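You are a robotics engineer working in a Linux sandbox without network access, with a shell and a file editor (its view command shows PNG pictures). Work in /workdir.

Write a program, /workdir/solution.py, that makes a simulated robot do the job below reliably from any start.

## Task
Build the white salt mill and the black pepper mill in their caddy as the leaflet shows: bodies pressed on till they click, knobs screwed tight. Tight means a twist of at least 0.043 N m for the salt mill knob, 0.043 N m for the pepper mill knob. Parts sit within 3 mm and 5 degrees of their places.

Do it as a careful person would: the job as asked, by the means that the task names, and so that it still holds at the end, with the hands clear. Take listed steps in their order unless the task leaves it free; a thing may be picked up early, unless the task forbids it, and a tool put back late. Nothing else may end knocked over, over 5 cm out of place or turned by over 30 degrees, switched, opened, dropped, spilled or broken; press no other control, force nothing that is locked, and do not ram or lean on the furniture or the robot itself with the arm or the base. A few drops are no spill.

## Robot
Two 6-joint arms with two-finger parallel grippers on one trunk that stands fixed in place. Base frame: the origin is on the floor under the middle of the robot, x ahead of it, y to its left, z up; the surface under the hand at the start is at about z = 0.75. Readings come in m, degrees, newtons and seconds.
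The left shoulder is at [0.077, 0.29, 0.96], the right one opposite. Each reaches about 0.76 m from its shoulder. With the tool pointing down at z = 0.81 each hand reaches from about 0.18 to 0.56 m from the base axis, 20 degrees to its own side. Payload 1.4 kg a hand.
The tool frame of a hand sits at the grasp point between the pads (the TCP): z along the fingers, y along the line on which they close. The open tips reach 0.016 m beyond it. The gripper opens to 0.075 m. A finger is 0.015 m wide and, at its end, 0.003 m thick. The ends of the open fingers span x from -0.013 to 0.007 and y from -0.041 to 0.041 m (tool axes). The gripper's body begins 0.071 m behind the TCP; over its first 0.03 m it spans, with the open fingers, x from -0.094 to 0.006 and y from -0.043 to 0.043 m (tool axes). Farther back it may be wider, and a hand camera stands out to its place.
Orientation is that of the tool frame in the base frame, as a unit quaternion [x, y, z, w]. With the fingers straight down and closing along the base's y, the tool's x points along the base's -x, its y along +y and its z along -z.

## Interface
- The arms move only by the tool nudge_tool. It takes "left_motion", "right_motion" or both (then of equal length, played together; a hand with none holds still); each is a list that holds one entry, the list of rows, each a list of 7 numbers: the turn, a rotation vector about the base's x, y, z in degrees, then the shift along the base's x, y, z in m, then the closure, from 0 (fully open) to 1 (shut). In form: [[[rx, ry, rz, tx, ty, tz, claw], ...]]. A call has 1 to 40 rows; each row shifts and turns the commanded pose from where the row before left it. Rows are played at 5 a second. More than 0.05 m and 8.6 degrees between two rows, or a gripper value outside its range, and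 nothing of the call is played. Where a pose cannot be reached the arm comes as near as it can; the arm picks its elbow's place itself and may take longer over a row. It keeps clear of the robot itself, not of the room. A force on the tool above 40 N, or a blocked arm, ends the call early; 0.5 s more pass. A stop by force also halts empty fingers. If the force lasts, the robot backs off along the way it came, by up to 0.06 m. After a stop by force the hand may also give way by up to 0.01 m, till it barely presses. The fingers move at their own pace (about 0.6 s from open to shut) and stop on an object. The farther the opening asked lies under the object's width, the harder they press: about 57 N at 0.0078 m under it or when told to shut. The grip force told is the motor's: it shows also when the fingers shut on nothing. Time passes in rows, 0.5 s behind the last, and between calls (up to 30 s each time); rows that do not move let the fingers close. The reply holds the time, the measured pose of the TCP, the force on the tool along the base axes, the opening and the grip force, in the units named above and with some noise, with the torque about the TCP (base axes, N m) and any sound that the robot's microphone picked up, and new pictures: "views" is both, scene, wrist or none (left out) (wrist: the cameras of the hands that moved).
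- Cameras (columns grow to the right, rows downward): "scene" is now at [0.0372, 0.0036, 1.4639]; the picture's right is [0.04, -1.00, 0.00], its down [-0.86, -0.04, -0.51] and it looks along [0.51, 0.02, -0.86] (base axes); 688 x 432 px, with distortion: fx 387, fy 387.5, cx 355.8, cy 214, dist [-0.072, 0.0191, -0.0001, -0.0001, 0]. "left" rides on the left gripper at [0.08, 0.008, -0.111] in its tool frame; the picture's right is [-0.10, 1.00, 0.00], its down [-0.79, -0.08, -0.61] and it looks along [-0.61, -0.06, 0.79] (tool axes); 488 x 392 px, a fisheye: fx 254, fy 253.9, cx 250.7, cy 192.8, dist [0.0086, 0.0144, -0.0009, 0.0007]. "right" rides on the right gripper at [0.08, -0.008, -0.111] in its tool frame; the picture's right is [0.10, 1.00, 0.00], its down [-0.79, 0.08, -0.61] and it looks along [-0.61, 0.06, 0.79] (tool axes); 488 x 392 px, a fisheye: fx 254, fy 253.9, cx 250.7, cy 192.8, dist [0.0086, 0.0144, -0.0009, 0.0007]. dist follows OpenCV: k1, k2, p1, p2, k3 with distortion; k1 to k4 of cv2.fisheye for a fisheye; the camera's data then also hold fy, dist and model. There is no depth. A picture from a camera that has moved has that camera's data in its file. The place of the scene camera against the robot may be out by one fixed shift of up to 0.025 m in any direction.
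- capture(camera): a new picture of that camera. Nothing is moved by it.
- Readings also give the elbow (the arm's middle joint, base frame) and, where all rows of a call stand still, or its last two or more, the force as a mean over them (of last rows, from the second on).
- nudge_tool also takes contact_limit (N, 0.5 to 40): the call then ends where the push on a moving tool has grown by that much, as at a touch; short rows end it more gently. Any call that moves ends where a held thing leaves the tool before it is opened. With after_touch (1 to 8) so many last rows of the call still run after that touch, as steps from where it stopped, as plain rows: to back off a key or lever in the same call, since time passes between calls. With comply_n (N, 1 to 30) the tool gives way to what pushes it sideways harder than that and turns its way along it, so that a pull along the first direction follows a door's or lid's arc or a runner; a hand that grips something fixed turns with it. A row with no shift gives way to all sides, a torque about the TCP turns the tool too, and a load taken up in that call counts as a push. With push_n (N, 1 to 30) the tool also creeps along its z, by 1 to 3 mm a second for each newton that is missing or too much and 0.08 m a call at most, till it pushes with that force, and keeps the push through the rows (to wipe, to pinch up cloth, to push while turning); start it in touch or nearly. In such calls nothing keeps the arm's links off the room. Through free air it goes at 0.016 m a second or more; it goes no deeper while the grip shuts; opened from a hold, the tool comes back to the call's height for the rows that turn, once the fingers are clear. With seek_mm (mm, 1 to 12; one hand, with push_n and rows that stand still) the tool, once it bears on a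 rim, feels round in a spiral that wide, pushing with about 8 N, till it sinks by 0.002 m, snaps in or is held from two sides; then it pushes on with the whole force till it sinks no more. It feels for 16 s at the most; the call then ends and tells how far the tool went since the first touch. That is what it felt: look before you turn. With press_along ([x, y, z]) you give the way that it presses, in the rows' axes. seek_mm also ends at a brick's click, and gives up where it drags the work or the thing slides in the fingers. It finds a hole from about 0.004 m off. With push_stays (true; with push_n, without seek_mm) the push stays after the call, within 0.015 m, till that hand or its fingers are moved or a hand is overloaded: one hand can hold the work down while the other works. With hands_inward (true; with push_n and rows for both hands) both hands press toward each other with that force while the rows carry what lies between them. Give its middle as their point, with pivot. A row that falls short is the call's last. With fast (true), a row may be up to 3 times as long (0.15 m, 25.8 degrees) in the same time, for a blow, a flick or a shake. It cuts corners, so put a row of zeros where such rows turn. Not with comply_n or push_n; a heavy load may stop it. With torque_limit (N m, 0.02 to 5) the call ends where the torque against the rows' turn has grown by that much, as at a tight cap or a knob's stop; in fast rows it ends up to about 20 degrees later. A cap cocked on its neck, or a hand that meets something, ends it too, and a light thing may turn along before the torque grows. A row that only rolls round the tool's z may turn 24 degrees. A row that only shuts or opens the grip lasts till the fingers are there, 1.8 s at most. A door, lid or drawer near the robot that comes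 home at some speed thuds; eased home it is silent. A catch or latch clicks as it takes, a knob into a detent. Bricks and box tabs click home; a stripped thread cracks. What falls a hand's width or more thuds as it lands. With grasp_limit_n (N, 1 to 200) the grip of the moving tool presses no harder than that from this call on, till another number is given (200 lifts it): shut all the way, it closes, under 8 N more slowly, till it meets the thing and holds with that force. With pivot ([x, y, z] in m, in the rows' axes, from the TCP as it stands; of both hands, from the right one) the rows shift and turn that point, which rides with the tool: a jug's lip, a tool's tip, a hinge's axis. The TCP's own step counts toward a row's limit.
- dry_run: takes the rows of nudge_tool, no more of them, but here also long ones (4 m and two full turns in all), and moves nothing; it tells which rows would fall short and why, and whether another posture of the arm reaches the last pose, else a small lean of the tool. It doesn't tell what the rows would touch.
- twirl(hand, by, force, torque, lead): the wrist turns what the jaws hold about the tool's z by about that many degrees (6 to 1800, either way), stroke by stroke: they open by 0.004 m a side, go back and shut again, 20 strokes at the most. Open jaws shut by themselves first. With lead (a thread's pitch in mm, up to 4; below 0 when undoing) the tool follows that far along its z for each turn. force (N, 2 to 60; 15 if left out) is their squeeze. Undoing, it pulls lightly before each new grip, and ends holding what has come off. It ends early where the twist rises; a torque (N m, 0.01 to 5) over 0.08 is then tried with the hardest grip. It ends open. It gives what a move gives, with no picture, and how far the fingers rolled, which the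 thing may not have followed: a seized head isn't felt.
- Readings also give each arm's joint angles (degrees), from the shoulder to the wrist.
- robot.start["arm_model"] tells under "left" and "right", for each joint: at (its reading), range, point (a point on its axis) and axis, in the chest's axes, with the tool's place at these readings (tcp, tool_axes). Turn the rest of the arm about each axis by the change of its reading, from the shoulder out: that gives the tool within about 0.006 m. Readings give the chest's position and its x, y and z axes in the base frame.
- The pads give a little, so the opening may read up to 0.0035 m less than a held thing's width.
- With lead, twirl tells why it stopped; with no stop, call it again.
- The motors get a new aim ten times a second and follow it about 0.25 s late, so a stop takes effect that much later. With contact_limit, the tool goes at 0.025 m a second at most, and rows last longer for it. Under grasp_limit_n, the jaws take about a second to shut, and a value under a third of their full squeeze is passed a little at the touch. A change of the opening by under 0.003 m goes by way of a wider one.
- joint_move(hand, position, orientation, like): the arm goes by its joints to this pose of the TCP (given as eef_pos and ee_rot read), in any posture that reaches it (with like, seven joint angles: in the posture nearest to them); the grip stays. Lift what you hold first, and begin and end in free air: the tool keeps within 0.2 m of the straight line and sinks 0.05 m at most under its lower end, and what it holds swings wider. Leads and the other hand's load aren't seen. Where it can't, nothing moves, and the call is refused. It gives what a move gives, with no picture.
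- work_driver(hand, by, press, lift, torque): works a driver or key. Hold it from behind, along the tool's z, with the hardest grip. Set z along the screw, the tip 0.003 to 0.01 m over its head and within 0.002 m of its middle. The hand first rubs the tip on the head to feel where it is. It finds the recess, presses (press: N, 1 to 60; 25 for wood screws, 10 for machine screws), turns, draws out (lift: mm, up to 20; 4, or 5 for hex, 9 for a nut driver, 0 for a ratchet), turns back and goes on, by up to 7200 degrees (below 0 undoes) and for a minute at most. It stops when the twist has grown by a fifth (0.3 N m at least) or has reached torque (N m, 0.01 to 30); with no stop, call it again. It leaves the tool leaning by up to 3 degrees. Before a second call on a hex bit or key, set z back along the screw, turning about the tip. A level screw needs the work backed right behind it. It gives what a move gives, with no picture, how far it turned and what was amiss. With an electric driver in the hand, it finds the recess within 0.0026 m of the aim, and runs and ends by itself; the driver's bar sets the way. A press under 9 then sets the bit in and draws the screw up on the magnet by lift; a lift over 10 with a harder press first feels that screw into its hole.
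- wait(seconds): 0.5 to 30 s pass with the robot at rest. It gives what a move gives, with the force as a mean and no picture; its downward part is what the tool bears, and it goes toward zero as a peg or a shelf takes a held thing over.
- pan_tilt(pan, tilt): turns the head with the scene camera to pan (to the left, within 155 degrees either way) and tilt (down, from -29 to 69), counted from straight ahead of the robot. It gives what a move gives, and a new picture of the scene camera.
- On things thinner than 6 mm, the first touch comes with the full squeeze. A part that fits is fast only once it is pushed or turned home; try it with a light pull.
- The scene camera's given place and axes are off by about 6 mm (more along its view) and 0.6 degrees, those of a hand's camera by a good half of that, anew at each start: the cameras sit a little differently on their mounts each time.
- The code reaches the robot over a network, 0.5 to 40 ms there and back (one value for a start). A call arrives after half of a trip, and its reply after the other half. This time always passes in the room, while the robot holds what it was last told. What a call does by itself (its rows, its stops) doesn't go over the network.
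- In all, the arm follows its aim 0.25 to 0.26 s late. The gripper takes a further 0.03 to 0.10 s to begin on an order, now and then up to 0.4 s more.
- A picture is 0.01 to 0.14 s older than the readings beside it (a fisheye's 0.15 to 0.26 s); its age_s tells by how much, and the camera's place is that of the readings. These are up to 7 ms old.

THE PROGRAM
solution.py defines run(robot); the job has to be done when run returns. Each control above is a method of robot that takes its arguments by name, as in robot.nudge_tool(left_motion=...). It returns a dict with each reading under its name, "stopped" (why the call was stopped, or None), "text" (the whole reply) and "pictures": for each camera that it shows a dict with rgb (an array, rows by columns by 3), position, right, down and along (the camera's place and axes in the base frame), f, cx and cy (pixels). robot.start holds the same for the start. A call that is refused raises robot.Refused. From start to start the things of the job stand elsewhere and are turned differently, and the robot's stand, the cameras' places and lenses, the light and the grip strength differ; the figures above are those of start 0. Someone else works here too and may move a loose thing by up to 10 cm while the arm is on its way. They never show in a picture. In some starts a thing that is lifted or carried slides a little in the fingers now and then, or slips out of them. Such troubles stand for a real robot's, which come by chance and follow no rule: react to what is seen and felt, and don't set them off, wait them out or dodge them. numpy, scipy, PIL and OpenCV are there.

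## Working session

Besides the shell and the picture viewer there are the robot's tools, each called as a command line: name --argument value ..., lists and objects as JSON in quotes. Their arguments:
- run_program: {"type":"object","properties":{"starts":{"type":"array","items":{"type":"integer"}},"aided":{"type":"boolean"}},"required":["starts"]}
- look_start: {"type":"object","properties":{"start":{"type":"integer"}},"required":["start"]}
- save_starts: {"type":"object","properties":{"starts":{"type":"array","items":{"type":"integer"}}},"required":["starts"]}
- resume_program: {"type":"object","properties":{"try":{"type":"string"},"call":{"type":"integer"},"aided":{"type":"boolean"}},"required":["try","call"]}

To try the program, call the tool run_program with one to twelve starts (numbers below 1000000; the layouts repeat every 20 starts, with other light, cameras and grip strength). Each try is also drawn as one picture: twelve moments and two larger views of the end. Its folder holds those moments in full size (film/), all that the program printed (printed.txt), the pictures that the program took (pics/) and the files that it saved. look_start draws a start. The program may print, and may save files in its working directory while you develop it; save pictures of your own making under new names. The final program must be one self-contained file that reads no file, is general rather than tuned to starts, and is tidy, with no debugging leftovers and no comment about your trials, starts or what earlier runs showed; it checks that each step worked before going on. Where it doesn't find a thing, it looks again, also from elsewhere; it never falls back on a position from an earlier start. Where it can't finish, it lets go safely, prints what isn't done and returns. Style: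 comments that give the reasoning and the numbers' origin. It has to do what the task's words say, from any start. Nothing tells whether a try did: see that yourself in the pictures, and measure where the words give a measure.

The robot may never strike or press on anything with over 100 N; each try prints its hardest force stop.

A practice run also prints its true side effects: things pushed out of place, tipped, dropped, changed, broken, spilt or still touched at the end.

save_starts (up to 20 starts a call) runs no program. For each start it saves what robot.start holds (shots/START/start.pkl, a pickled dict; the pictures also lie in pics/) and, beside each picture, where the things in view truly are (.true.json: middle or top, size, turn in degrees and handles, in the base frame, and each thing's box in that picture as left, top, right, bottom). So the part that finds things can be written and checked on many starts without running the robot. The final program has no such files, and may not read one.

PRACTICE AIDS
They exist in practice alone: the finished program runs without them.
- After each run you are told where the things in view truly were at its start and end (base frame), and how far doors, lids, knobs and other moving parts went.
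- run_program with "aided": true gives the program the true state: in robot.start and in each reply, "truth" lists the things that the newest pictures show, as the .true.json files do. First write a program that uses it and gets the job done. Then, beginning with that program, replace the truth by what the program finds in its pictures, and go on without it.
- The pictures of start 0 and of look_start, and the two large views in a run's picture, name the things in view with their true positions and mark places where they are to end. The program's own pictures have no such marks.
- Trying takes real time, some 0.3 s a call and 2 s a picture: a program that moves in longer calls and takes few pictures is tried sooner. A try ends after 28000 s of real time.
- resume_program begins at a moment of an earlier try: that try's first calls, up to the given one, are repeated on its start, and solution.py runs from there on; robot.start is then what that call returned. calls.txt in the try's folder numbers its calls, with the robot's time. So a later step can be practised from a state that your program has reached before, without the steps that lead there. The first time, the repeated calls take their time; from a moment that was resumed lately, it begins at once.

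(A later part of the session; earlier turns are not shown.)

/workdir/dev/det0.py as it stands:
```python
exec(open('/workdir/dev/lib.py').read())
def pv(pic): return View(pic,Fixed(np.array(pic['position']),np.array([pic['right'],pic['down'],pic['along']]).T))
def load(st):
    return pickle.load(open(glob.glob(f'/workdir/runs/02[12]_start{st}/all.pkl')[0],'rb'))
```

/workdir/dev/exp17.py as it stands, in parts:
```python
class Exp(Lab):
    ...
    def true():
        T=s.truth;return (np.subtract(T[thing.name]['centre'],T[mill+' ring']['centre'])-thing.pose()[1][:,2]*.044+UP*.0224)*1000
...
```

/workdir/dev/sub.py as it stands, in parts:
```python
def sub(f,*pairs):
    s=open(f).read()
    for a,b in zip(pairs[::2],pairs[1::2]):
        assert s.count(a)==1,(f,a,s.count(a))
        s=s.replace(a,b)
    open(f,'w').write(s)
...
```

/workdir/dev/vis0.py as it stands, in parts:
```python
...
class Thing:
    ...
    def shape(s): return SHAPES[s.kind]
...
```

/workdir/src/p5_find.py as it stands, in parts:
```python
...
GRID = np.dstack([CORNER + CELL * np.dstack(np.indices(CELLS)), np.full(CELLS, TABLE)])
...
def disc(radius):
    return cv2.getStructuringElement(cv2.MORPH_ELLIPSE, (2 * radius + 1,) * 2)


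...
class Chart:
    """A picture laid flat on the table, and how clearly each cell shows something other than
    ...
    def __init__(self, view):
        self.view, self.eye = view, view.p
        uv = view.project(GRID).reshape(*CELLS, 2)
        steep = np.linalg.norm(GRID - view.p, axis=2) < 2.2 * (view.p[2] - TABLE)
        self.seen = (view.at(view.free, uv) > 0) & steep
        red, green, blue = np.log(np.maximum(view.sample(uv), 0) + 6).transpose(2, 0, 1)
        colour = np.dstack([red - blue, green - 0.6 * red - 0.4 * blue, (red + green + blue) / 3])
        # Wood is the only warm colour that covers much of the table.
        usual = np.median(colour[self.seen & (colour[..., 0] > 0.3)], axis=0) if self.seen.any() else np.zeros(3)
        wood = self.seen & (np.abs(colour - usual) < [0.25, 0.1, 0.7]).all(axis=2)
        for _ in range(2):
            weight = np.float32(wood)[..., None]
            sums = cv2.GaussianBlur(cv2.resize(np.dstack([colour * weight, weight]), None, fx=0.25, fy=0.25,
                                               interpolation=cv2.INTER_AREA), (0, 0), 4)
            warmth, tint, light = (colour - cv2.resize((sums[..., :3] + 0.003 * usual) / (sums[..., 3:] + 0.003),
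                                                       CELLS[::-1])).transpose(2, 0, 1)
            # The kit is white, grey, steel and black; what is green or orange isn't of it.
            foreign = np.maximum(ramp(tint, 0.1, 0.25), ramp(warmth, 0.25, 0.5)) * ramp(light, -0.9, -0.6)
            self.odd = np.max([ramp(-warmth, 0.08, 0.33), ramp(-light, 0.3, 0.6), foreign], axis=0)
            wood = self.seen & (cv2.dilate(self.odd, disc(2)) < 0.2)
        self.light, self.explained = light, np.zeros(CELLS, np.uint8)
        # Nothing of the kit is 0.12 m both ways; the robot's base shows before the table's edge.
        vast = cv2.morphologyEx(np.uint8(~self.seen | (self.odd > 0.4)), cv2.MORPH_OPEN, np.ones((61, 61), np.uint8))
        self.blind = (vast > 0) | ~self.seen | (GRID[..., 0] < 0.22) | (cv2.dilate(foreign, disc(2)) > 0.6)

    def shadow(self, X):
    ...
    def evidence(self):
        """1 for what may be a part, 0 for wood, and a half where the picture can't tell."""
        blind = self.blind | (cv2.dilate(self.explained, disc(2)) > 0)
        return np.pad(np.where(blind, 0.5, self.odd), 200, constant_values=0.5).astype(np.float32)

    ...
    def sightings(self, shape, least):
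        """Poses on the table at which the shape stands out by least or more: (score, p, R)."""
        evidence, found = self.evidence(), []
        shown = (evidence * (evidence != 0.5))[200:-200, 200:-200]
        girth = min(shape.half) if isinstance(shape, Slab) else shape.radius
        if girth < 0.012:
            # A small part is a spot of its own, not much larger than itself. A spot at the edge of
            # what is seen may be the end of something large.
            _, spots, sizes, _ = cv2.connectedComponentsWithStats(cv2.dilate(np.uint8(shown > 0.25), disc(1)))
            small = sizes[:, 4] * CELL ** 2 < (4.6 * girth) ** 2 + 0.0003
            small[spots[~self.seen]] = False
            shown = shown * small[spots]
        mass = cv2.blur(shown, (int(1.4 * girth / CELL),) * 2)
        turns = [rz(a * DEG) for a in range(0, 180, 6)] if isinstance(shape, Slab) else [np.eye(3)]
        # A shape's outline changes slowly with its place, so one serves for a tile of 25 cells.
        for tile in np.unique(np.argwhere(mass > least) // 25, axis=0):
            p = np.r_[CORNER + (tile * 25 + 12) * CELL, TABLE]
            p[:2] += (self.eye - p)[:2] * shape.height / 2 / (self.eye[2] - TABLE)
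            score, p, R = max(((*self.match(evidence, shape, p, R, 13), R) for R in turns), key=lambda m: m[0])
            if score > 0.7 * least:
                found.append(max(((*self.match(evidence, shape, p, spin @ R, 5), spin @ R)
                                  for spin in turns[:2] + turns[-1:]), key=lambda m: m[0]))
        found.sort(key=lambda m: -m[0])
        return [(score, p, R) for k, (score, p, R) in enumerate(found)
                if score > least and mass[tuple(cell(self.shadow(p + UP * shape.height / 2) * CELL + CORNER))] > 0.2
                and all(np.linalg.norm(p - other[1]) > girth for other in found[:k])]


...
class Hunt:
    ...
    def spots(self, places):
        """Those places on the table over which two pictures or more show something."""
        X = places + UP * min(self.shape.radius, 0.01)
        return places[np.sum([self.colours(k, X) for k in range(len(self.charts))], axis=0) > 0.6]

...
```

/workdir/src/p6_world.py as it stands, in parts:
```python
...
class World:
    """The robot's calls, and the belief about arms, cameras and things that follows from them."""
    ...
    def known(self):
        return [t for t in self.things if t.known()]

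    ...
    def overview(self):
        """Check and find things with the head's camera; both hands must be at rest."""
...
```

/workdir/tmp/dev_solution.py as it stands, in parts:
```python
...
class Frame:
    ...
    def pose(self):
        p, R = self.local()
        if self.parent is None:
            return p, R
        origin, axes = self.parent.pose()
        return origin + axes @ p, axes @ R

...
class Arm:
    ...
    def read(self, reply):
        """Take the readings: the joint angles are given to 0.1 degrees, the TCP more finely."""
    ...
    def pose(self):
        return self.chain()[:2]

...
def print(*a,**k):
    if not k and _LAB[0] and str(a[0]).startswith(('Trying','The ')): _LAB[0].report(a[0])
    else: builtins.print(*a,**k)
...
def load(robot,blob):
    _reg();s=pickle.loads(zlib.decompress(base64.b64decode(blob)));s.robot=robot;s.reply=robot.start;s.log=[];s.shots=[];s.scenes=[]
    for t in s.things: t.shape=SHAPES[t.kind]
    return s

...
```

```bash
cd /workdir && cat src/p8_hands.py; cat dev/lab.py
```

```text
# ---------------------------------------------------------------- moving, taking and leaving

# Where the left hand looks from, well above all parts: place, and the hand's turn from the arm's
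# direction and its lean in degrees. The first four postures differ enough to gauge the arm.
LOOKOUTS = [((0.40, 0.15, 0.98), 0, 10), ((0.38, 0.08, 0.95), 50, 0), ((0.50, 0.20, 0.95), -30, 25),
            ((0.34, 0.35, 0.97), 5, 0), ((0.50, 0.33, 0.95), -70, 20), ((0.32, 0.05, 0.96), 0, 0),
            ((0.52, 0.22, 0.96), 20, 20), ((0.42, 0.25, 0.95), 60, 5), ((0.28, 0.25, 0.95), -20, -12)]


class Hands(World):
    whim = 0.0  # how far a step departs from its best plan; it grows with each setback

    def room(self, without=(), pieces=()):
        carried = [arm.held for arm in self.arms if not arm.steadying]
        things = [t for t in self.known() if t not in without and t not in carried]
        hands = [X for arm in self.arms if arm.steadying for X in arm.berth(0.012)]
        return Room(self.clutter, things, [*pieces, *hands])

    def vary(self, costs):
        """After a setback the costs are shaken, so that the step is tried another way."""
        return costs + self.whim * self.rng.random(costs.shape[:-1] + (1,)) + self.whim * self.rng.random(len(YAWS))

    def look(self, arm, rows=(), free=True):
        """Play rows, come to rest, and learn from the hand's picture."""
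        self.play(arm, [*rows, *arm.still(2)], views="wrist")
        if free and arm.lag() > 1.2 * DEG:
            self.play(arm, arm.still(4), views="wrist")
        if free and rows:
            arm.learn_trail()
        return self.see(arm)

    def way_to(self, arm, p, R):
        """Rows that bring the hand through free air to a pose."""
        if not self.other(arm).steadying:
            self.rest(self.other(arm))
        goal = arm.posture_for(p, R)
        path = route(arm, goal, self.room()) if arm.leeway(goal) > -3 * DEG else None
        if path is None:
            raise Setback(f"no clear way for the {arm.name} hand")
        arm.resting = False
        return arm.rows(path)

    def rest(self, arm):
        if not arm.resting:
            goal = arm.posture_for(REST * [1, arm.side, 1], DOWN)
            self.play(arm, arm.rows(route(arm, goal, self.room(), insist=True)))
            arm.resting = True

    def rise(self, arm, by):
        p, R = arm.pose()
        return self.look(arm, arm.rows(arm.line(p + UP * by, R, step=0.011)))

    def look_round(self, lookouts, wanted=()):
        """Look over the table with both hands, or only till the wanted things are found. Returns
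        the pictures."""
        views = []
        for arm in sorted(self.arms, key=lambda arm: arm.resting):
            for place, heading, lean in lookouts:
                if wanted and all(t.known() for t in wanted):
                    return views
                p = np.array(place) * [1, arm.side, 1]
                x, y, _ = p - shoulder(arm.side)
                R = attitude(np.arctan2(y, x) + heading * arm.side * DEG, lean * DEG)
                if not arm.held and route(arm, arm.posture_for(p, R), self.room()) is not None:
                    self.check(self.look(arm, self.way_to(arm, p, R)), always=True)
                    views.append(self.view)
        return views

    def look_at(self, p):
        """Three near, slanting pictures of a place on the table, from different sides."""
        leans, views = np.array([15, 25, 35]) * DEG, []
        costs = Stand(p + UP * 0.06, [0], 0.075, self.room()).table(self.arms, "head", leans) - leans[:, None]
        for _ in range(3):
            hand, lean, first = np.unravel_index(costs.argmin(), costs.shape)
            if np.isfinite(costs.min()):
                arm = self.arms[hand]
                arm.open_to(0.075)
                self.look(arm, self.way_to(arm, *tool_at(grip_on("head", leans[lean]), p + UP * 0.06, SPINS[first])))
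                views.append(self.view)
                costs += 3 * ramp(np.cos(YAWS - YAWS[first]), 0.2, 1)
        return views

    def hunt(self, thing):
        """Find out where and how a part has fallen: first from above the whole table, then from near."""
        def settle_on(views, places, count):
            others = [t for t in self.known() if t is not thing]
            hunt = Hunt([Chart(view) for view in views], thing.shape, others, self.rng)
            merit, middle, axis = hunt.best(places(hunt), count)
            self.lay(thing, middle, axis)
            return merit, np.r_[middle[:2], middle[2] - thing.shape.depth(axis)]

        def anywhere(hunt):
            places = GRID[::2, ::2].reshape(-1, 3)
            tops = Room(self.clutter, [t for t in self.known() if not t.mill]).levels[::2, ::2, 0].ravel()
            slabs = (tops > 0) & (self.clutter[::2, ::2].ravel() == 0)
            return np.vstack([hunt.spots(places[tops == 0]), np.c_[places[slabs, :2], tops[slabs]][::4], places[:1]])

        merit, p = settle_on(self.look_round(LOOKOUTS if self.whim > 0.5 else LOOKOUTS[:4]), anywhere, 12000)
        # Only near pictures tell a round part's top from its bottom.
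        if merit > 0.25 and thing.kind != "shaft" and len(views := self.look_at(p * [1, 1, 0] + UP * TABLE)) > 1:
            merit, _ = settle_on(views, lambda hunt: p + OUTWARD * 0.003, 4000)
        thing.found, thing.fallen = merit > 0.25, True

    def lay(self, thing, middle, axis):
        """Believe a part to lie so. Where it stands nearly upright on the table, it stands quite so."""
        R = rz(np.arctan2(axis[1], axis[0])) @ ry(np.arccos(axis[2]))
        thing.attach(None, middle - axis * thing.shape.height / 2, R, spread(3, 3))
        if thing.upright() and thing.kind != "shaft" and thing.p[2] < TABLE + 0.005:
            thing.attach(None, [*middle[:2], TABLE], np.eye(3), spread(np.array([3, 3, 0.5]), 0))

    def check(self, fits, always=False):
        """Where a loose thing's outline doesn't fit in the last picture, look for it anew."""
        doubtful = [t for t, fit in fits.items() if t.parent is None and fit < 0.35]
        if doubtful or always:
            self.audit(Chart(self.view), doubtful)

    def steer(self, arm, goal, point, limits, tries=4, slant=UP):
        """Correct the tool's pose toward goal() till the miss at a point of the tool frame is
        within limits, or as small as it gets; returns that miss. A miss along slant counts as
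        one in height only."""
        weights = np.diag(1 / limits)
        weights[:2, 2] = -slant[:2] / limits[:2]
        for left in range(tries, -1, -1):
            (p, R), (origin, axes) = goal(), arm.pose()
            miss = np.r_[origin - p + (axes - R) @ point, turn_vector(axes @ R.T)]
            posture = arm.trimmed(p, R, point, weights) if left and np.linalg.norm(weights @ miss) > 1.3 else None
            if posture is None:
                return miss
            self.play(arm, arm.rows([posture]) + arm.still(1))

    def surround(self, arm, thing, grip, spin, opening):
        """Bring the open fingers down round a part, with the hand turned by spin. On the way
        check that it, and all that might be in the way, still stands where it stood."""
        def goal(rise=0.0):
            p, R = thing.pose()
            return tool_at(grip, p + UP * rise, turn_onto(spin[:, 2], R[:, 2]) @ spin if thing.fallen else spin)

        def go(rows):
            self.check(self.look(arm, rows))
            if thing.parent is None and self.fits.get(thing, 1) < 0.25 - 0.1 * self.whim:
                thing.found = False
            if any(not t.known() or np.linalg.norm(t.pose()[0] - p) > 0.02 for t, p in places.items()):
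                raise Setback(f"something near the {thing.name} has been moved")

        places = {t: t.pose()[0] for t in self.known() if np.linalg.norm((t.pose()[0] - thing.pose()[0])[:2]) < 0.2}
        if not self.other(arm).steadying:
            self.rest(self.other(arm))
        arm.open_to(opening)
        go(self.way_to(arm, *goal(0.045)))
        # A thing that has only just been found again is looked at once more from above.
        if np.linalg.norm((goal()[0] - arm.pose()[0])[:2]) > 0.007:
            go(arm.rows(arm.line(*goal(0.04))))
        go(arm.rows(arm.line(*goal(0.005), step=0.013)))
        if np.linalg.norm(self.steer(arm, goal, PAD, spread(0.9, 2))[:3]) > 0.007:
            raise Setback(f"the hand doesn't get to the {thing.name}")

    def shut(self, arm, thing, force):
        rows = arm.ease()
        arm.open_to(0)
        for _ in range(4):
            self.play(arm, rows + arm.still(2), grasp_limit_n=force)
            if self.reply[arm.name + "_grasp_force"] > 0.5 * force:
                break
            rows = []
        # The pads give, so the opening reads up to 3.5 mm under the width.
        if abs(arm.opening - PARTS[thing.kind].width + 0.001) > 0.0035:
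            raise Setback(f"the fingers didn't close on the {thing.name}")

    def take(self, arm, thing, grip, spin, gap=0.022):
        """Grip a part, on the table or in the other hand, and lift it a little."""
        part = PARTS[thing.kind]
        self.surround(arm, thing, grip, spin, part.width + gap)
        self.shut(arm, thing, part.force)
        # The fingers centre the part and square it to their faces.
        (p, R), (origin, axes) = thing.pose(), arm.pose()
        p, R = (p - origin) @ axes, axes.T @ R
        height = (PAD - p) @ R[:, 2]
        middle = (p + height * R[:, 2]) * [1, 0, 1]
        R = turn_onto(R[:, 2], unit(R[:, 2] * [1, 0, 1])) @ R
        doubt = spread(np.array([1.0, 0.4, 0.8]), np.array([0.5, 1.0, 0.3])) * (1 + 1.5 * thing.fallen)
        thing.attach(arm, middle - height * R[:, 2], R, doubt)
        arm.held, thing.handled = thing, True
        if (giver := self.other(arm)).held is thing:
            self.let_go(giver, 0.016)
            p, R = giver.pose()
            self.play(giver, giver.rows(giver.line(p - 0.07 * R[:, 2], R, step=0.011)))
        self.rise(arm, 0.035)

    def holding(self, arm, p):
        """The tool pose that holds the part in the hand on p, the way that it is to be left."""
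        return tool_at(arm.grip(), p, self.tilt @ rz(self.heading))

    def carry(self, arm, stand, costs):
        """Bring the held part to the top of a stand, with the hand turned the least awkward way."""
        if np.isinf(costs.min()):
            raise Setback(f"the {arm.held.name} can't be put down as it is held")
        self.tilt, self.heading = stand.R, YAWS[costs.argmin()]
        self.look(arm, self.way_to(arm, *self.holding(arm, stand.p + UP * stand.rises.max())))

    def lower(self, arm, p, touch=False):
        """Bring the held part straight to p; slowly where it may touch something."""
        path = arm.line(*self.holding(arm, p), step=0.003 if touch else 0.011)
        return self.look(arm, arm.rows(path), free=not touch)

    def press(self, arm, force):
        """Push the held part down where it stands."""
        posture, point = arm.posture(), arm.held.local()[0]
        self.play(arm, arm.rows([posture] * 4, force * np.array([0.4, 0.8, 1, 1]), point))

    def let_go(self, arm, gap=0.012):
        rows = arm.ease() + arm.still(1)
        arm.open_to(arm.opening + gap)
        arm.held = None
        self.play(arm, rows + arm.still(2))

    def table_stand(self, thing, p, R=np.eye(3), room=None, gap=0.022):
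        return Stand(p, (0, 0.02, 0.045), PARTS[thing.kind].width + gap, room or self.room([thing]), R=R)

    def free_stands(self, thing, turns=(np.eye(3),)):
        """Free places on the table for a part with any of these axes, the handiest for both hands first."""
        room, shape = self.room([thing]), thing.shape
        places = np.array([(x, y, TABLE) for x in np.arange(0.3, 0.56, 0.035) for y in np.arange(-0.28, 0.29, 0.035)])
        places = places[room.clearance(places[:, None] + OUTWARD[::8] * 0.03 + UP * 0.003) >= 0.022]
        places = sorted(places, key=lambda p: np.hypot(p[0] - 0.36, p[1] - 0.2 * thing.pose()[0][1]))
        poses = [(p + UP * shape.depth(R[:, 2]) - R[:, 2] * shape.height / 2, R)
                 for p in places[:16:1 if len(turns) == 1 else 4] for R in turns]
        return [self.table_stand(thing, *pose, room) for pose in poses
                if room.clearance(placed(shape.cloud, *pose)) > 0.01]

    def put_down(self, arm, stands):
        """Set the held part down at the easiest of some stands."""
        thing = arm.held
        if not stands:
            raise Setback(f"no free place for the {thing.name}")
        stand, costs = min(((stand, stand.costs(arm, arm.grip())) for stand in stands), key=lambda pair: pair[1].min())
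        self.carry(arm, stand, costs)
        self.lower(arm, stand.p + UP * 0.006)
        self.lower(arm, stand.p - UP * 0.002, touch=True)
        # On its side it may roll.
        doubt = spread(np.array([1.5, 1.5, 0]), 0) if thing.upright() else spread(3, 4)
        thing.attach(None, [*thing.pose()[0][:2], stand.p[2]], stand.R, doubt)
        self.let_go(arm, 0.02)
        self.rise(arm, 0.045)

    def air_stands(self, arm, thing):
        """Places high between the hands, where an arm can show a part's top to the other."""
        room = self.room([thing])
        return [Stand(np.array([0.4, 0, 1.02]), [0], 0.075, room, R=rz(-a * arm.side * DEG) @ ry(90 * DEG), level=False)
                for a in (75, 105, 135)]

    def hand_over(self, arm):
        """Pass the held part to the other hand, which takes it from its top and is returned. The
        two pairs of fingers close crosswise."""
        thing, taker, plans = arm.held, self.other(arm), []
        for stand in self.air_stands(arm, thing):
            costs = stand.costs(arm, arm.grip())
            for k in np.nonzero(np.isfinite(costs) & CROSSWISE)[0]:
                berth = arm.berth(0.012, arm.posture_for(*tool_at(arm.grip(), stand.p, stand.R @ SPINS[k])))
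                beside = self.table_stand(thing, stand.p, stand.R, self.room([thing], berth))
                table = self.vary(beside.table([taker], thing.kind))
                cost, _, lean, first = best_grip(table, np.zeros_like(table))
                plans.append((cost + costs[k], stand, np.where(YAWS == YAWS[k], 0, np.inf), lean, first))
        cost, stand, heading, lean, first = min(plans, key=lambda plan: plan[0], default=[np.inf] * 5)
        if np.isinf(cost):
            raise Setback(f"the {thing.name} can't be handed over")
        self.carry(arm, stand, heading)
        arm.steadying = True
        self.take(taker, thing, grip_on(thing.kind, LEANS[lean]), stand.R @ SPINS[first])
        self.rest(taker)
        arm.steadying = False
        return taker

    def set_aside(self, arm):
        """Set the held part down upright, or on its side if the grip doesn't allow that."""
        stands = [stand for stand in self.free_stands(arm.held) if np.isfinite(stand.costs(arm, arm.grip()).min())]
        self.put_down(arm, stands or self.free_stands(arm.held, arm.held.shape.on_its_side()))

    def withdraw(self):
        """From wherever a step broke off: hands straight up and to rest, keeping what they carry."""
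        for arm in sorted(self.arms, key=lambda arm: arm.steadying):
            if not arm.resting:
                if not arm.held:
                    self.let_go(arm, 0.018)
                arm.steadying = False
                # A finished mill stands 0.156 m high.
                lowest = arm.held.pose()[0][2] if arm.held else arm.pose()[0][2] - 0.016
                if lowest < TABLE + 0.165:
                    self.rise(arm, TABLE + 0.175 - lowest)
                self.rest(arm)
        if self.adrift:
            for arm in self.arms:
                # A move to a given pose makes the robot's aim known again.
                self.call("joint_move", hand=arm.name, position=arm.aim[0].round(4).tolist(),
                          orientation=Rotation.from_matrix(arm.aim[1]).as_quat().tolist())
            self.adrift = False

import pickle, time, base64, zlib, traceback
np.set_printoptions(precision=1,suppress=True,linewidth=200)
def _reg():
    import types,sys
    m=types.ModuleType(__name__);m.__dict__.update(globals());sys.modules[__name__]=m
_out=open('log.txt','w')
def say(*a): print(*a,file=_out,flush=True)
import builtins
_LAB=[None]
def print(*a,**k):
    if not k and _LAB[0] and str(a[0]).startswith(('Trying','The ')): _LAB[0].report(a[0])
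    else: builtins.print(*a,**k)
def _traced(name):
    def f(s,*a,**k):
        say('%s(%s) [%d t%.0f]'%(name,' '.join(getattr(x,'name',x) for x in a if isinstance(x,(str,Thing,Arm))),s.calls,s.reply['time']));t=time.process_time()
        r=getattr(super(Lab,s),name)(*a,**k)
        if name in('fit','tighten','run_down'): say(' done',name,'cpu %.0f'%(time.process_time()-t));s.mark(name)
        return r
    return f
class Lab(Job):
    def __init__(s,robot):
        _reg();super().__init__(robot);_LAB[0]=s;s.log=[robot.start];s.calls=0;s.truth={};s.shots=[];s.scenes=[];s.springs=None;s.note(robot.start)
    def __getstate__(s): return {k:v for k,v in s.__dict__.items() if k not in('robot','log','view','reply','shots','scenes')}
    for _n in('fit','tighten','run_down','fetch','put_down','seek','feel','overview','take','carry','enter','leave','withdraw','rest','let_go','press','nod'): locals()[_n]=_traced(_n)
    def call(s,tool,**a):
        try: r=super().call(tool,**a)
        except Setback as e: say('REFUSED',tool,e);raise
        s.calls+=1;s.log.append(dict(r,tool=tool,args=a,pictures=None));s.note(r)
        extra=[l for l in r['text'].split('\n') if l and not l.startswith(('left_','right_','time','chest','head pan','left joints','right joints','pictures'))]
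        if r['stopped'] or extra: say('   >>',s.calls,r['stopped'],extra)
        if 'scene' in r.get('pictures',{}): s.scenes.append(dict(call=s.calls,reply=r,pieces=[a.pieces() for a in s.arms]))
        return r
    def note(s,r):
        for t in r.get('truth',[]):
            n=t['name']
            if n=='mill spring':
                sp=[u for u in s.things if u.kind=='spring' and u.known()]
                if len(sp)<2: continue
                n=min(sp,key=lambda u:np.linalg.norm(u.pose()[0]-t['centre'])).name
            elif n.split()[0] in('salt','pepper'): n=n.split()[0]+' '+n.split()[-1]
            elif n in('mill caddy','shaft holder'): n=n.split()[-1]
            else: continue
            old=s.truth.get(n);s.truth[n]=dict(t,call=s.calls)
            th=next((u for u in s.things if u.name==n),None)
            if old and th and not isinstance(th.parent,Arm) and (np.linalg.norm(np.subtract(old['centre'],t['centre']))>.004 or abs(old['tilt']-t['tilt'])>4):
                say('   MOVED',n,old['call'],s.calls,np.array(old['centre'])*1000,np.array(t['centre'])*1000,'tilt',old['tilt'],t['tilt'])
    def mark(s,name):
        say('MARK',name,s.calls,s.reply['time']);pickle.dump(s,open(f'state_{s.calls}.pkl','wb'))
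    def report(s,e):
        if 'took a twist' in e: say(e);builtins.print(e);return
        say('SETBACK',s.calls,e);print('SETBACK',s.calls,str(e)[:150])
        import sys
        if not isinstance(sys.exc_info()[1],Setback): say(traceback.format_exc());print('BUG')
    def pin(s,view,thing,p,R):
        super().pin(view,thing,p,R);say('  found',thing.name,p*1000)
    def audit(s,chart,things):
        super().audit(chart,things);say('  audit',[t.name for t in things],'missing',[t.name for t in s.things if not t.known()])
    def follow_slide(s,view,thing):
        p=thing.p;q,R=thing.local();super().follow_slide(view,thing)
        if p is not thing.p: say('  SLIDE',thing.name,(thing.p-q)*1000,turn_vector(thing.R@R.T)/DEG)
    def tell_apart(s,view,thing):
        p=thing.p;super().tell_apart(view,thing)
        if p is not thing.p: say('  SWAP',thing.name)
    def twist(s,arm,knob):
        r=super().twist(arm,knob);say('  twist %.3f'%r,'M',arm.moment*100,'F',arm.force,'g%.1f'%s.reply[arm.name+'_grasp_force'],'holder M',s.other(arm).moment*100);return r
    def save(s):
        for sh in s.shots: sh['free']=cv2.imencode('.png',sh['free'])[1];sh['pic']=dict(sh['pic'],rgb=None)
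        pickle.dump(s.log,open('log.pkl','wb'));pickle.dump(s.shots,open('shots.pkl','wb'));pickle.dump(s.scenes,open('scenes.pkl','wb'))
    watch=None
    def surround(s,arm,thing,grip,spin,opening):
        s.watch=thing;say('surround',arm.name,thing.name,'lean %.0f yaw %.0f'%(-np.arctan2(grip[1][0,2],-grip[1][2,2])/DEG,np.arctan2(spin[1,0],spin[0,0])/DEG),'[%d]'%s.calls);return super().surround(arm,thing,grip,spin,opening)
    def see(s,a):
        p0,R0=a.pose();t0=time.process_time();sup=super().see(a);p1,R1=a.pose();t=a.held or s.watch
        say(' look',s.calls,a.name[0],(p1-p0)*1000,turn_vector(R1@R0.T)/DEG,'lag%.1f w%.1f cpu%.1f'%(a.lag()/DEG,a.opening*1000,time.process_time()-t0),' '.join('%s%s:%d'%((u.mill or '')[:1],u.kind[:2],v*100) for u,v in sup.items() if v<.4 or u is t),s.tell(t) if t else '')
        s.shots.append(dict(call=s.calls,hand=a.name,pic=s.reply['pictures'][a.name],cam=a.camera.pose(),tool=a.pose(),opening=a.opening,things={t.name:t.pose() for t in s.things if t.known()},truth=dict(s.truth),free=s.view.free,held=a.held and a.held.name,sup={u.name:v for u,v in sup.items()}))
        return sup
    def err(s,t):
        p,R=t.pose();return (p+R[:,2]*t.shape.height/2-s.truth[t.name]['centre'])*1000
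    def tell(s,t):
        if t.name not in s.truth or not t.known(): return ''
        u=s.truth[t.name];R=t.pose()[1];out='| %s'%t.name
        if u['call']!=s.calls: return out+' OLD'
        out+=' err %s tilt %d/%.1f'%(s.err(t),u['tilt'],np.arccos(min(1,R[2,2]))/DEG)
        if isinstance(t.parent,Arm):
            p,A=t.parent.pose();out+=' inhand %s'%((u['centre']-p)@A*1000)
        f=s.truth.get(t.mill+' foot')
        if t.kind!='foot' and s.part(t.mill,'foot').home and np.hypot(*np.subtract(u['centre'],f['centre'])[:2])<.02:
            out+=' rel %s'%((np.subtract(u['centre'],f['centre'])-UP*(t.shape.height-.019)/2)*1000)
        return out
    def steer(s,*a,**k):
        c=s.calls;m=super().steer(*a,**k);say('  steer',s.calls-c,m[:3]*1000,m[3:]/DEG);return m
    def yaws(s,mill): return ' '.join('%s %d%s z%.0f t%d'%(k,s.truth[mill+' '+k]['yaw'],'' if s.truth[mill+' '+k]['call']==s.calls else '?',s.truth[mill+' '+k]['centre'][2]*1000,s.truth[mill+' '+k]['tilt']) for k in('knob','shaft','head','body','foot'))
    def swing_back(s,arm,knob):
        super().swing_back(arm,knob);say('  yaws',s.yaws(knob.mill))
    def start_strokes(s,arm,knob,stroke):
        say('strokes',arm.name,'lean %.0f first %.0f sweep %.0f'%(LEANS[stroke[0]]/DEG,stroke[1]*7.5,stroke[2]*7.5));super().start_strokes(arm,knob,stroke)
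def load(robot,blob):
    _reg();s=pickle.loads(zlib.decompress(base64.b64decode(blob)));s.robot=robot;s.reply=robot.start;s.log=[];s.shots=[];s.scenes=[]
    for t in s.things: t.shape=SHAPES[t.kind]
    return s

_run=run;Job0=Job
def run(robot):
    global Job
    box=[]
    def make(r): box.append(Exp(r));return box[0]
    Job=make
    try: _run(robot)
    except Exception as e: say(traceback.format_exc());print('FAILED',box[0].calls,repr(e)[:200])
    finally:
        box[0].save();say('END',box[0].calls,box[0].reply['time'])
class Exp(Lab): pass
```

```bash
cd /workdir && cat dev/state.py | head -40; ls shots | wc -l; ls shots | head -50 | tr '\n' ' '; ls dev
```

```text
# exec this: load_state(path), room_image(s,thing)
import sys,pickle,os
os.system('cat /workdir/src/p[0-9]*.py /workdir/dev/lab.py > /workdir/tmp/dev_solution.py')
src=open('/workdir/tmp/dev_solution.py').read();os.makedirs('/tmp/mock',exist_ok=True);os.chdir('/tmp/mock');exec(compile(src,'/workdir/tmp/dev_solution.py','exec'))
class U(pickle.Unpickler):
    def find_class(s,m,n):
        return globals()[n] if n in globals() and isinstance(globals()[n],type) and not m.startswith('numpy') else super().find_class(m,n)
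def load_state(f):
    s=U(open(f,'rb')).load()
    for t in s.things: t.shape=SHAPES[t.kind]
    return s
def room_image(s,h):
    im=np.uint8(np.sqrt(np.clip((s.room([h]).levels[...,0]-TABLE)/.2,0,1))*255);im=cv2.cvtColor(im,cv2.COLOR_GRAY2BGR);c=cell(h.pose()[0]);cv2.circle(im,(int(c[1]),int(c[0])),4,(0,0,255),1)
    return cv2.resize(im[::-1,::-1],None,fx=1.6,fy=1.6,interpolation=cv2.INTER_NEAREST)
20
0 1 10 11 12 13 14 15 16 17 18 19 2 3 4 5 6 7 8 9 aimfit.py
aims.py
b143.py
ba.py
ba2.py
ba_models.py
base0.py
blob.sh
body1.py
clicks.py
det.py
det0.py
drops.py
dry.py
dry2.py
edge.py
ent.py
exp1.py
exp10.py
exp11.py
exp12.py
exp13.py
exp14.py
exp15.py
exp16.py
exp17.py
exp18.py
exp19.py
exp2.py
exp20.py
exp21.py
exp22.py
exp23.py
exp3.py
exp4.py
exp5.py
exp6.py
exp7.py
exp8.py
exp9.py
expbase.py
fall_new.py
fallen0.py
fallen1.py
fallen2.py
fallen3.py
fallen4.py
feat.py
gripz.py
heads.py
jobs.py
lab.py
leaves.py
lib.py
mock.py
mock2.py
mont2.py
relerr.py
replay.py
replay3.py
seg.sh
selfgap.py
slide2.py
slide3.py
slides.py
slides2.py
state.py
sub.py
track.py
tries.py
twin.py
vis0.py
vw.py
```

```bash
cd /workdir && export OMP_NUM_THREADS=1 && cat > /tmp/g2.py <<'E'
exec(open('/workdir/dev/state.py').read())
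class R: pass
L=pickle.load(open('/workdir/runs/035_start173/log.pkl','rb'))
sc=pickle.load(open('/workdir/runs/035_start173/scenes.pkl','rb'))[0]
R.start=L[0];R.Refused=Exception;R.pan_tilt=lambda **k:sc['reply']
s=Job0(R)
o=World.offers
def offers(self,chart,kind,least):
    if kind=='spring' and not hasattr(s,'dn'):
        s.dn=1
        ev=chart.evidence()[200:-200,200:-200]
        im=np.dstack([ev*255,ev*255,np.where(chart.seen,ev*255,200)]).astype(np.uint8)
        im=im[::-1,::-1]
        pic=sc['reply']['pictures']['scene']['rgb']
        a=cv2.resize(im,None,fx=1.6,fy=1.6,interpolation=cv2.INTER_NEAREST)
        b=cv2.resize(pic[...,::-1],(a.shape[1],int(432*a.shape[1]/688)))
        cv2.imwrite('/workdir/tmp/a.png',np.vstack([b,a]))
    return o(self,chart,kind,least)
World.offers=offers
s.overview()
E
python3 /tmp/g2.py
```

```text
(no output)
```

View /workdir/tmp/a.png

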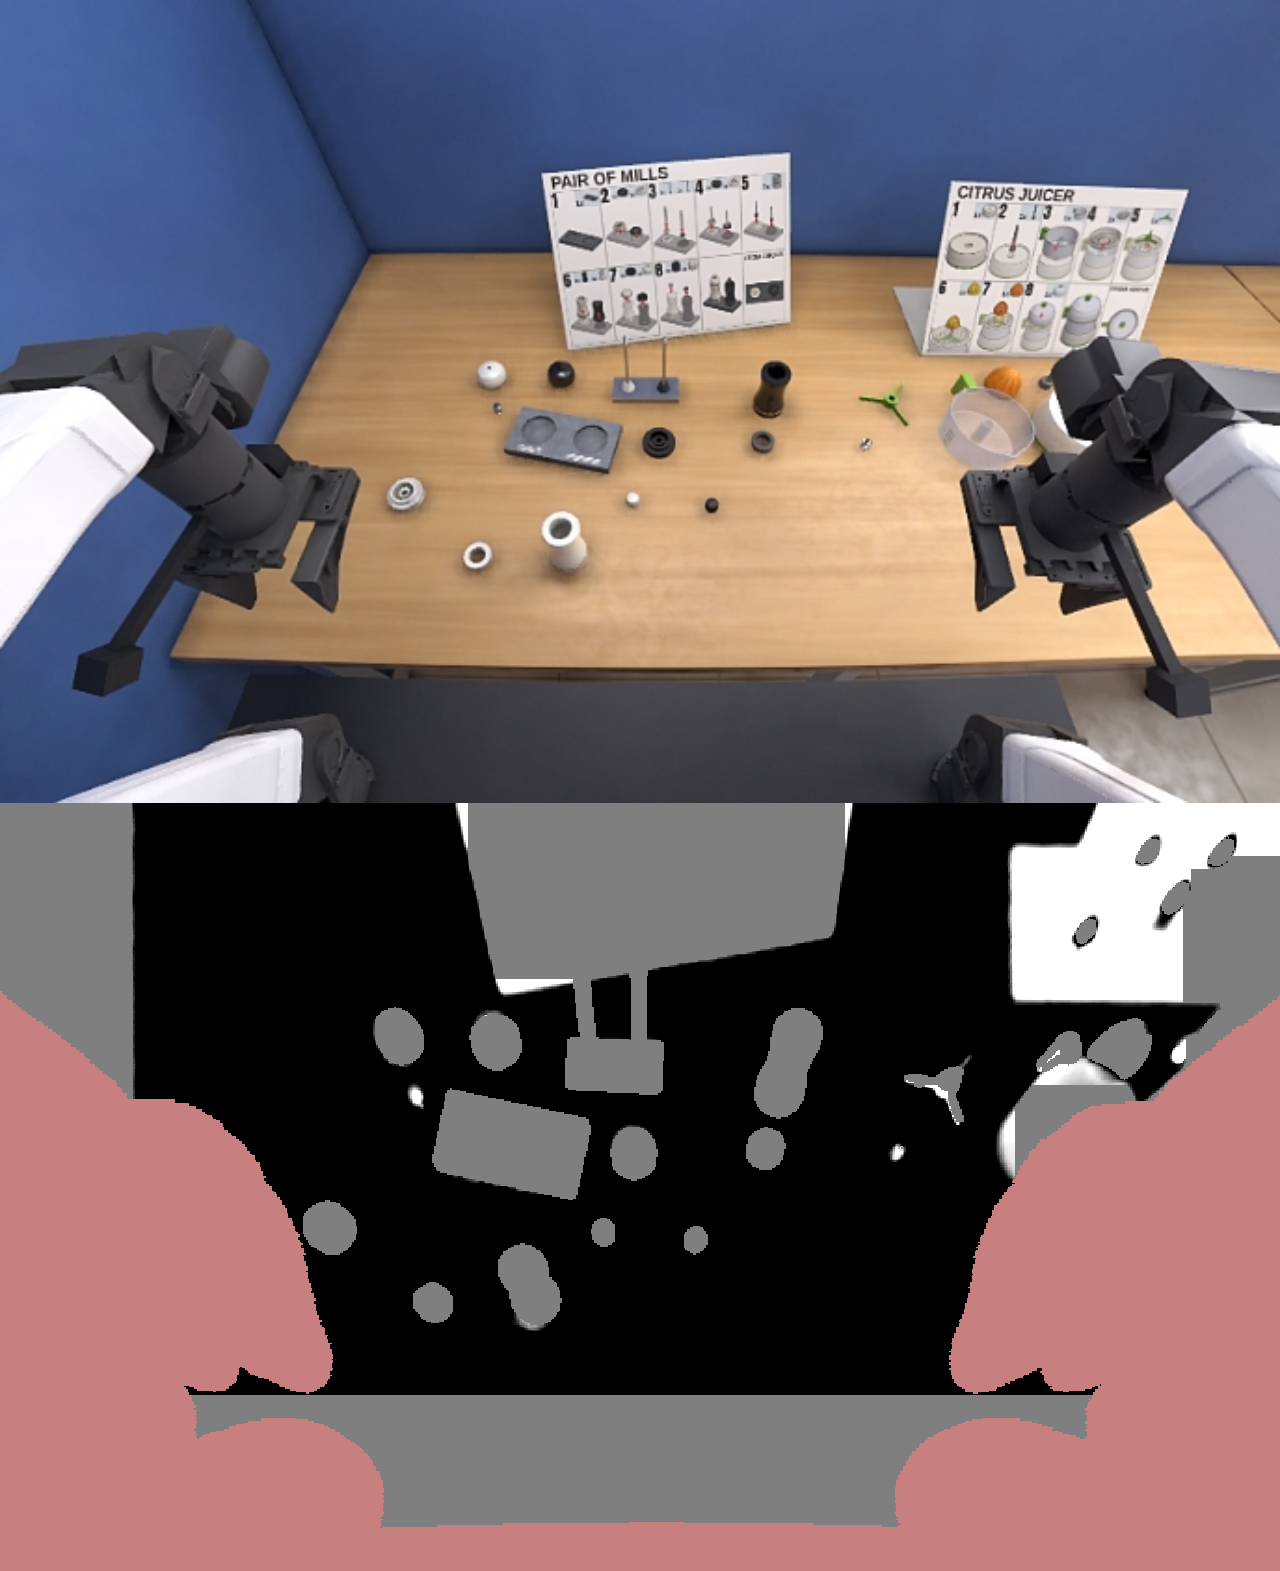

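```bash
cd /workdir && python3 - <<'E'
import json,glob,numpy as np
ds=[]
for k in range(20):
    f=glob.glob(f'shots/{k}/pics/*scene*.true.json')
    T=json.load(open(f[0]))
    T=T if isinstance(T,list) else T.get('things',T)
    for t in T:
        n=t['name']
        if n.split()[0] in('salt','pepper') or n in('mill spring','mill caddy','shaft holder'):
            c=np.array(t.get('centre',t.get('top')))
            ds.append((np.hypot(c[0]-.077,abs(c[1])-.29),c[0],c[1],n,k))
ds.sort(reverse=True)
for d in ds[:8]: print(d)
a=np.array([d[:3] for d in ds]);print(a.min(0),a.max(0))
E
cat dev/det.py | head -60
```

```text
(np.float64(0.6570068492793664), np.float64(0.734), np.float64(-0.287), 'pepper mill body', 5)
(np.float64(0.6535786104211184), np.float64(0.674), np.float64(0.024), 'pepper grinder shaft', 6)
(np.float64(0.6475654407085049), np.float64(0.656), np.float64(0.0), 'salt mill foot', 10)
(np.float64(0.6460742991328475), np.float64(0.683), np.float64(-0.066), 'pepper mill head', 15)
(np.float64(0.64503100700664), np.float64(0.66), np.float64(0.014), 'pepper grinder shaft', 5)
(np.float64(0.6292424016227769), np.float64(0.638), np.float64(-0.005), 'salt mill knob', 11)
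(np.float64(0.6276448040094016), np.float64(0.654), np.float64(0.043), 'shaft holder', 5)
(np.float64(0.6261349694754319), np.float64(0.703), np.float64(-0.303), 'mill spring', 4)
[ 0.21851545  0.27       -0.517     ] [0.65700685 0.734      0.459     ]
# offline: overview + the stored wrist views. usage: det.py [-v] starts...
exec(open('/workdir/dev/det0.py').read())
np.set_printoptions(precision=1)
class Rep:
    class Refused(Exception): pass
    def __init__(s,A): s.A=A;s.start=A[0];s.k=0
    def __getattr__(s,n):
        def f(**a): s.k+=1;return s.A[s.k]
        return f
def truth_of(A):
    T={}
    for r in A:
        for t in r.get('truth',[]):
            n=t['name']
            if n=='mill spring': n='spring%d'%(t['centre'][1]*100)
            elif n.split()[0] in('salt','pepper'): n=n.split()[0]+' '+n.split()[-1]
            elif n in('mill caddy','shaft holder'): n=n.split()[-1]
            else: continue
            T[n]=t
    return T
def errs(w,T):
    E={}
    for t in w.things:
        if not t.known(): E[t.name]=None;continue
        p,R=t.pose();c=p+R[:,2]*t.shape.height/2
        us=[u for n,u in T.items() if n==t.name or t.kind=='spring' and n.startswith('spring')]
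        if not us: continue
        u=min(us,key=lambda u:np.linalg.norm(c-u['centre']))
        E[t.name]=np.r_[(c-u['centre'])[:2]*1000,wrap(np.arctan2(R[1,0],R[0,0])/DEG-u['yaw'],360) if t.mill is None else 0]
    return E
def report(tag,w,T,lim):
    E=errs(w,T);v=np.array([e for e in E.values() if e is not None]);m=np.median(v,0)*[1,1,0]
    return '%s med %s rms %.1f '%(tag,m[:2],np.sqrt(np.mean(np.minimum((v-m)[:,:2]**2,900))))+' '.join('%s:%s'%(n,e if e is None else e-m) for n,e in E.items() if e is None or np.abs(e-m).max()>lim)
def run_one(st,verbose=False,views=True):
    A=load(st);T=truth_of(A);R=Rep(A);w=World(R);t0=time.time()
    w.call('x');w.call('x');w.overview();print(st,report('scene',w,T,14),'%.0fs'%(time.time()-t0))
    while views and R.k<len(A)-1:
        r=w.call('x')
        for a in w.arms:
            if a.name in r.get('pictures',{}):
                f=w.see(a);before={t.name for t in w.known()};w.audit(Chart(w.view),[t for t,v in f.items() if v<.3 and t.parent is None]);after={t.name for t in w.known()}
                if verbose or before!=after or np.mean([*f.values()] or [0])<.5: print('   ',R.k,a.name,'n',len(f),'mean %.2f'%np.mean([*f.values()] or [0]),'new',after-before,'lost',before-after,report('',w,T,6) if verbose else '')
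    if views: print('   ',report('end',w,T,4),'%.0fs'%(time.time()-t0))
    return w
if __name__=='__main__':
    for st in sys.argv[1:]:
        if st[0]!='-': run_one(int(st),'-v' in sys.argv,'-s' not in sys.argv)
```

```bash
cd /workdir && export OMP_NUM_THREADS=1 && python3 - <<'E'
exec(open('dev/sub.py').read())
print(open('dev/sub.py').read())
E
ls runs/*/scenes.pkl | wc -l; cat dev/det0.py
```

```text
def sub(f,*pairs):
    s=open(f).read()
    for a,b in zip(pairs[::2],pairs[1::2]):
        assert s.count(a)==1,(f,a,s.count(a))
        s=s.replace(a,b)
    open(f,'w').write(s)
def between(f,a,b,new):
    s=open(f).read();i=s.index(a);j=s.index(b,i);open(f,'w').write(s[:i]+new+s[j:])

89
exec(open('/workdir/dev/lib.py').read())
def pv(pic): return View(pic,Fixed(np.array(pic['position']),np.array([pic['right'],pic['down'],pic['along']]).T))
def load(st):
    return pickle.load(open(glob.glob(f'/workdir/runs/02[12]_start{st}/all.pkl')[0],'rb'))
```

```bash
cd /workdir && export OMP_NUM_THREADS=1 && python3 - <<'E'
exec(open('dev/sub.py').read())
sub('src/p5_find.py',
"""        self.blind = (vast > 0) | ~self.seen | (GRID[..., 0] < 0.22) | (cv2.dilate(foreign, disc(2)) > 0.6)
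""","""        self.covered = (vast > 0) | ~self.seen
        self.blind = self.covered | (GRID[..., 0] < 0.22) | (cv2.dilate(foreign, disc(2)) > 0.6)
""",
"""            # A small part is a spot of its own, not much larger than itself. A spot at the edge of
            # what is seen may be the end of something large.
""","""            # A small part is a spot of its own, not much larger than itself. A spot at the edge of
            # what is covered may be the end of something large.
""",
"small[spots[~self.seen]] = False","small[spots[self.covered]] = False")
E
python3 /tmp/g.py
cat > /tmp/g3.py <<'E'
exec(open('/workdir/dev/state.py').read())
import glob,json
class R: pass
def truth(k):
    T=json.load(open(glob.glob(f'/workdir/shots/{k%20}/pics/*scene*.true.json')[0]))
    return T if isinstance(T,list) else T.get('things',T)
part=int(sys.argv[1])
for d in sorted(glob.glob('/workdir/runs/*/scenes.pkl'))[part::2]:
    d=os.path.dirname(d)
    try:
        L=pickle.load(open(d+'/log.pkl','rb'));sc=pickle.load(open(d+'/scenes.pkl','rb'))[0]
    except Exception as e: continue
    if sc['call']>4: continue
    R.start=L[0];R.Refused=Exception;R.pan_tilt=lambda **k:sc['reply']
    out=[]
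    for new in (0,1):
        s=Job0(R);oi=Chart.__init__
        if not new:
            def ini(c,v): oi(c,v);c.covered=c.covered&False
            Chart.__init__=ini
        s.overview();Chart.__init__=oi
        out.append({t.name:tuple((t.pose()[0][:2]*1000).round().astype(int).tolist()) if t.known() else None for t in s.things})
    diff={n:(out[0][n],out[1][n]) for n in out[0] if (out[0][n] is None)!=(out[1][n] is None) or out[0][n] and np.abs(np.subtract(out[0][n],out[1][n])).max()>4}
    builtins.print(os.path.basename(d),'missing',[n for n,v in out[1].items() if v is None],'diff',diff,flush=True)
E
(python3 /tmp/g3.py 0 > /tmp/g3_0.txt 2>&1 &) ; timeout 560 python3 /tmp/g3.py 1 > /tmp/g3_1.txt 2>&1; sleep 10; cat /tmp/g3_[01].txt | sort
```

```text
--
[585.2 277.  750. ] score 0.77 edges 0.69 tone -0.23
[ 516.  -319.6  750. ] score 0.59 edges 0.46 tone -0.17
--
[ 516.  -319.6  750. ] score 0.59 edges 0.46 tone -0.17
--
019_start0 missing [] diff {}
019_start1 missing ['pepper foot'] diff {}
019_start2 missing [] diff {}
019_start3 missing [] diff {}
019_start5 missing [] diff {}
019_start6 missing ['pepper ring', 'pepper spring'] diff {}
020_start0 missing [] diff {}
020_start1 missing ['pepper foot'] diff {}
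020_start10 missing ['pepper head'] diff {}
020_start2 missing [] diff {}
020_start3 missing [] diff {}
020_start5 missing [] diff {}
020_start6 missing ['pepper ring', 'pepper spring'] diff {}
020_start7 missing [] diff {}
020_start8 missing [] diff {}
020_start9 missing [] diff {}
021_start100 missing [] diff {}
021_start101 missing ['pepper foot'] diff {}
021_start102 missing [] diff {}
021_start103 missing [] diff {}
021_start104 missing [] diff {}
021_start105 missing [] diff {}
021_start106 missing ['pepper ring'] diff {}
021_start107 missing ['salt knob'] diff {}
021_start108 missing [] diff {}
021_start109 missing [] diff {}
022_start110 missing ['pepper head'] diff {}
022_start111 missing [] diff {}
022_start112 missing ['salt ring'] diff {}
022_start113 missing ['pepper spring'] diff {}
022_start114 missing ['salt knob'] diff {}
022_start115 missing ['pepper spring', 'salt knob'] diff {'salt knob': ((451, 431), None)}
022_start116 missing [] diff {}
022_start117 missing ['salt foot'] diff {}
022_start118 missing ['pepper body'] diff {}
022_start119 missing [] diff {}
023_start100 missing [] diff {}
024_start128 missing [] diff {}
024_start129 missing [] diff {}
024_start130 missing ['pepper head'] diff {}
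024_start131 missing [] diff {}
024_start132 missing ['salt ring'] diff {}
024_start133 missing [] diff {}
024_start134 missing ['salt knob'] diff {}
024_start135 missing ['pepper spring', 'salt knob'] diff {'salt knob': ((447, 429), None)}
024_start136 missing [] diff {}
024_start137 missing ['salt foot'] diff {}
024_start138 missing ['pepper body'] diff {}
024_start139 missing [] diff {}
025_start140 missing [] diff {}
025_start141 missing ['pepper foot'] diff {}
025_start142 missing [] diff {}
025_start143 missing [] diff {}
025_start144 missing [] diff {}
025_start145 missing [] diff {}
025_start146 missing ['pepper ring'] diff {}
025_start147 missing ['salt knob'] diff {}
025_start149 missing [] diff {}
025_start153 missing ['pepper spring'] diff {}
025_start155 missing ['pepper spring', 'salt knob'] diff {}
025_start156 missing [] diff {}
028_start131 missing [] diff {}
028_start132 missing ['salt ring'] diff {}
028_start135 missing ['pepper spring', 'salt knob'] diff {'salt knob': ((447, 429), None)}
028_start136 missing [] diff {}
028_start141 missing ['pepper foot'] diff {}
028_start143 missing [] diff {}
028_start144 missing [] diff {}
028_start153 missing ['pepper spring'] diff {}
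028_start155 missing ['pepper spring', 'salt knob'] diff {}
028_start156 missing [] diff {}
030_start120 missing ['salt foot'] diff {}
030_start121 missing ['pepper foot'] diff {}
030_start122 missing [] diff {}
030_start123 missing [] diff {}
030_start124 missing [] diff {}
030_start125 missing [] diff {}
030_start126 missing ['pepper ring'] diff {}
031_start127 missing ['salt knob'] diff {}
031_start148 missing [] diff {}
032_start128 missing [] diff {}
033_start133 missing [] diff {}
033_start141 missing ['pepper foot'] diff {}
035_start173 missing [] diff {'pepper spring': ((640, -667), (516, -320))}
```

```bash
cd /workdir && sed -n 1,110p src/p3_view.py
```

```text
# ---------------------------------------------------------------- what is believed

class Belief:
    """A Kalman filter's state: small corrections to every uncertain quantity, and their covariance."""

    def __init__(self):
        self.x, self.P = np.zeros(0), np.zeros((0, 0))

    def add(self, spread):
        n = len(spread)
        self.x, self.P = np.pad(self.x, (0, n)), np.pad(self.P, (0, n))
        block = slice(len(self.x) - n, len(self.x))
        self.forget(block, spread)
        return block

    def forget(self, block, spread):
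        self.x[block] = self.P[block, :] = self.P[:, block] = 0
        self.loosen(block, spread)

    def loosen(self, block, spread):
        self.P[block, block] += np.diag(np.square(spread))

    def confirm(self, A):
        """A measurement A @ state, with unit noise, came out as expected."""
        AP = A @ self.P
        self.P -= AP.T @ np.linalg.solve(AP @ A.T + np.eye(len(A)), AP)

    def fade(self, block, kept, spread):
        self.x[block] *= kept
        self.P[block, :] *= kept
        self.P[:, block] *= kept
        self.loosen(block, spread * np.sqrt(1 - kept ** 2))


def spread(shift, tilt):
    """Standard deviations of a pose, from mm and degrees (one number or three of each)."""
    return np.r_[np.ones(3) * shift * MM, np.ones(3) * tilt * DEG]


class Frame:
    """An uncertain pose that rides on a parent frame, or on the room where that is None."""

    def __init__(self, belief, parent=None, p=np.zeros(3), R=np.eye(3), doubt=np.zeros(6)):
        self.belief, self.block = belief, belief.add(doubt)
        self.parent, self.p, self.R = parent, np.array(p, float), R

    def attach(self, parent, p, R, doubt):
        self.parent, self.p, self.R = parent, np.array(p, float), R
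        self.belief.forget(self.block, doubt)

    def local(self):
        x = self.belief.x[self.block]
        return self.p + x[:3], turn(x[3:]) @ self.R

    def pose(self):
        p, R = self.local()
        if self.parent is None:
            return p, R
        origin, axes = self.parent.pose()
        return origin + axes @ p, axes @ R

    def twists(self):
        """The frame's shift and turn about the room's origin for a unit of each state."""
        if self.parent is None:
            G, axes = np.zeros((6, len(self.belief.x))), np.eye(3)
        else:
            G, axes = self.parent.twists(), self.parent.pose()[1]
        G[:, self.block] = np.block([[axes, skew(self.pose()[0]) @ axes], [0 * axes, axes]])
        return G


class Thing(Frame):
    def __init__(self, belief, kind, mill=None):
        super().__init__(belief)
        self.kind, self.mill, self.shape = kind, mill, SHAPES.get(kind)
        self.name = f"{mill} {kind}" if mill else kind
        self.found = self.handled = self.home = self.fallen = False
        # The glossy black parts mirror the table at their edges, and so look this much smaller.
        self.gloss = 0.22 * (mill == "pepper" and kind in ("body", "head", "knob"))

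    def attach(self, parent, p, R, doubt):
        super().attach(parent, p, R, doubt)
        self.found = True

    def carriers(self):
        """This thing, and the things that it stands on."""
        return [self, *self.parent.carriers()] if isinstance(self.parent, Thing) else [self]

    def known(self):
        return all(t.found for t in self.carriers())

    def upright(self):
        return self.pose()[1][2, 2] > np.cos(12 * DEG)

    def pieces(self, least=0.0):
        return [placed(X, *self.pose()) for X in self.shape.pieces(least)]


# ---------------------------------------------------------------- pictures

class View:
    """A picture with its lens; the camera's pose is a Frame, so it follows the belief."""

    def __init__(self, picture, camera):
        self.camera, self.fisheye = camera, picture["model"] == "fisheye"
        self.K = np.array([[picture["f"], 0, picture["cx"]], [0, picture["fy"], picture["cy"]], [0, 0, 1.0]])
        self.dist = np.array(picture["dist"], float)
        self.rgb = picture["rgb"]
        self.image = cv2.GaussianBlur(self.rgb.astype(np.float32), (0, 0), 0.6)
```

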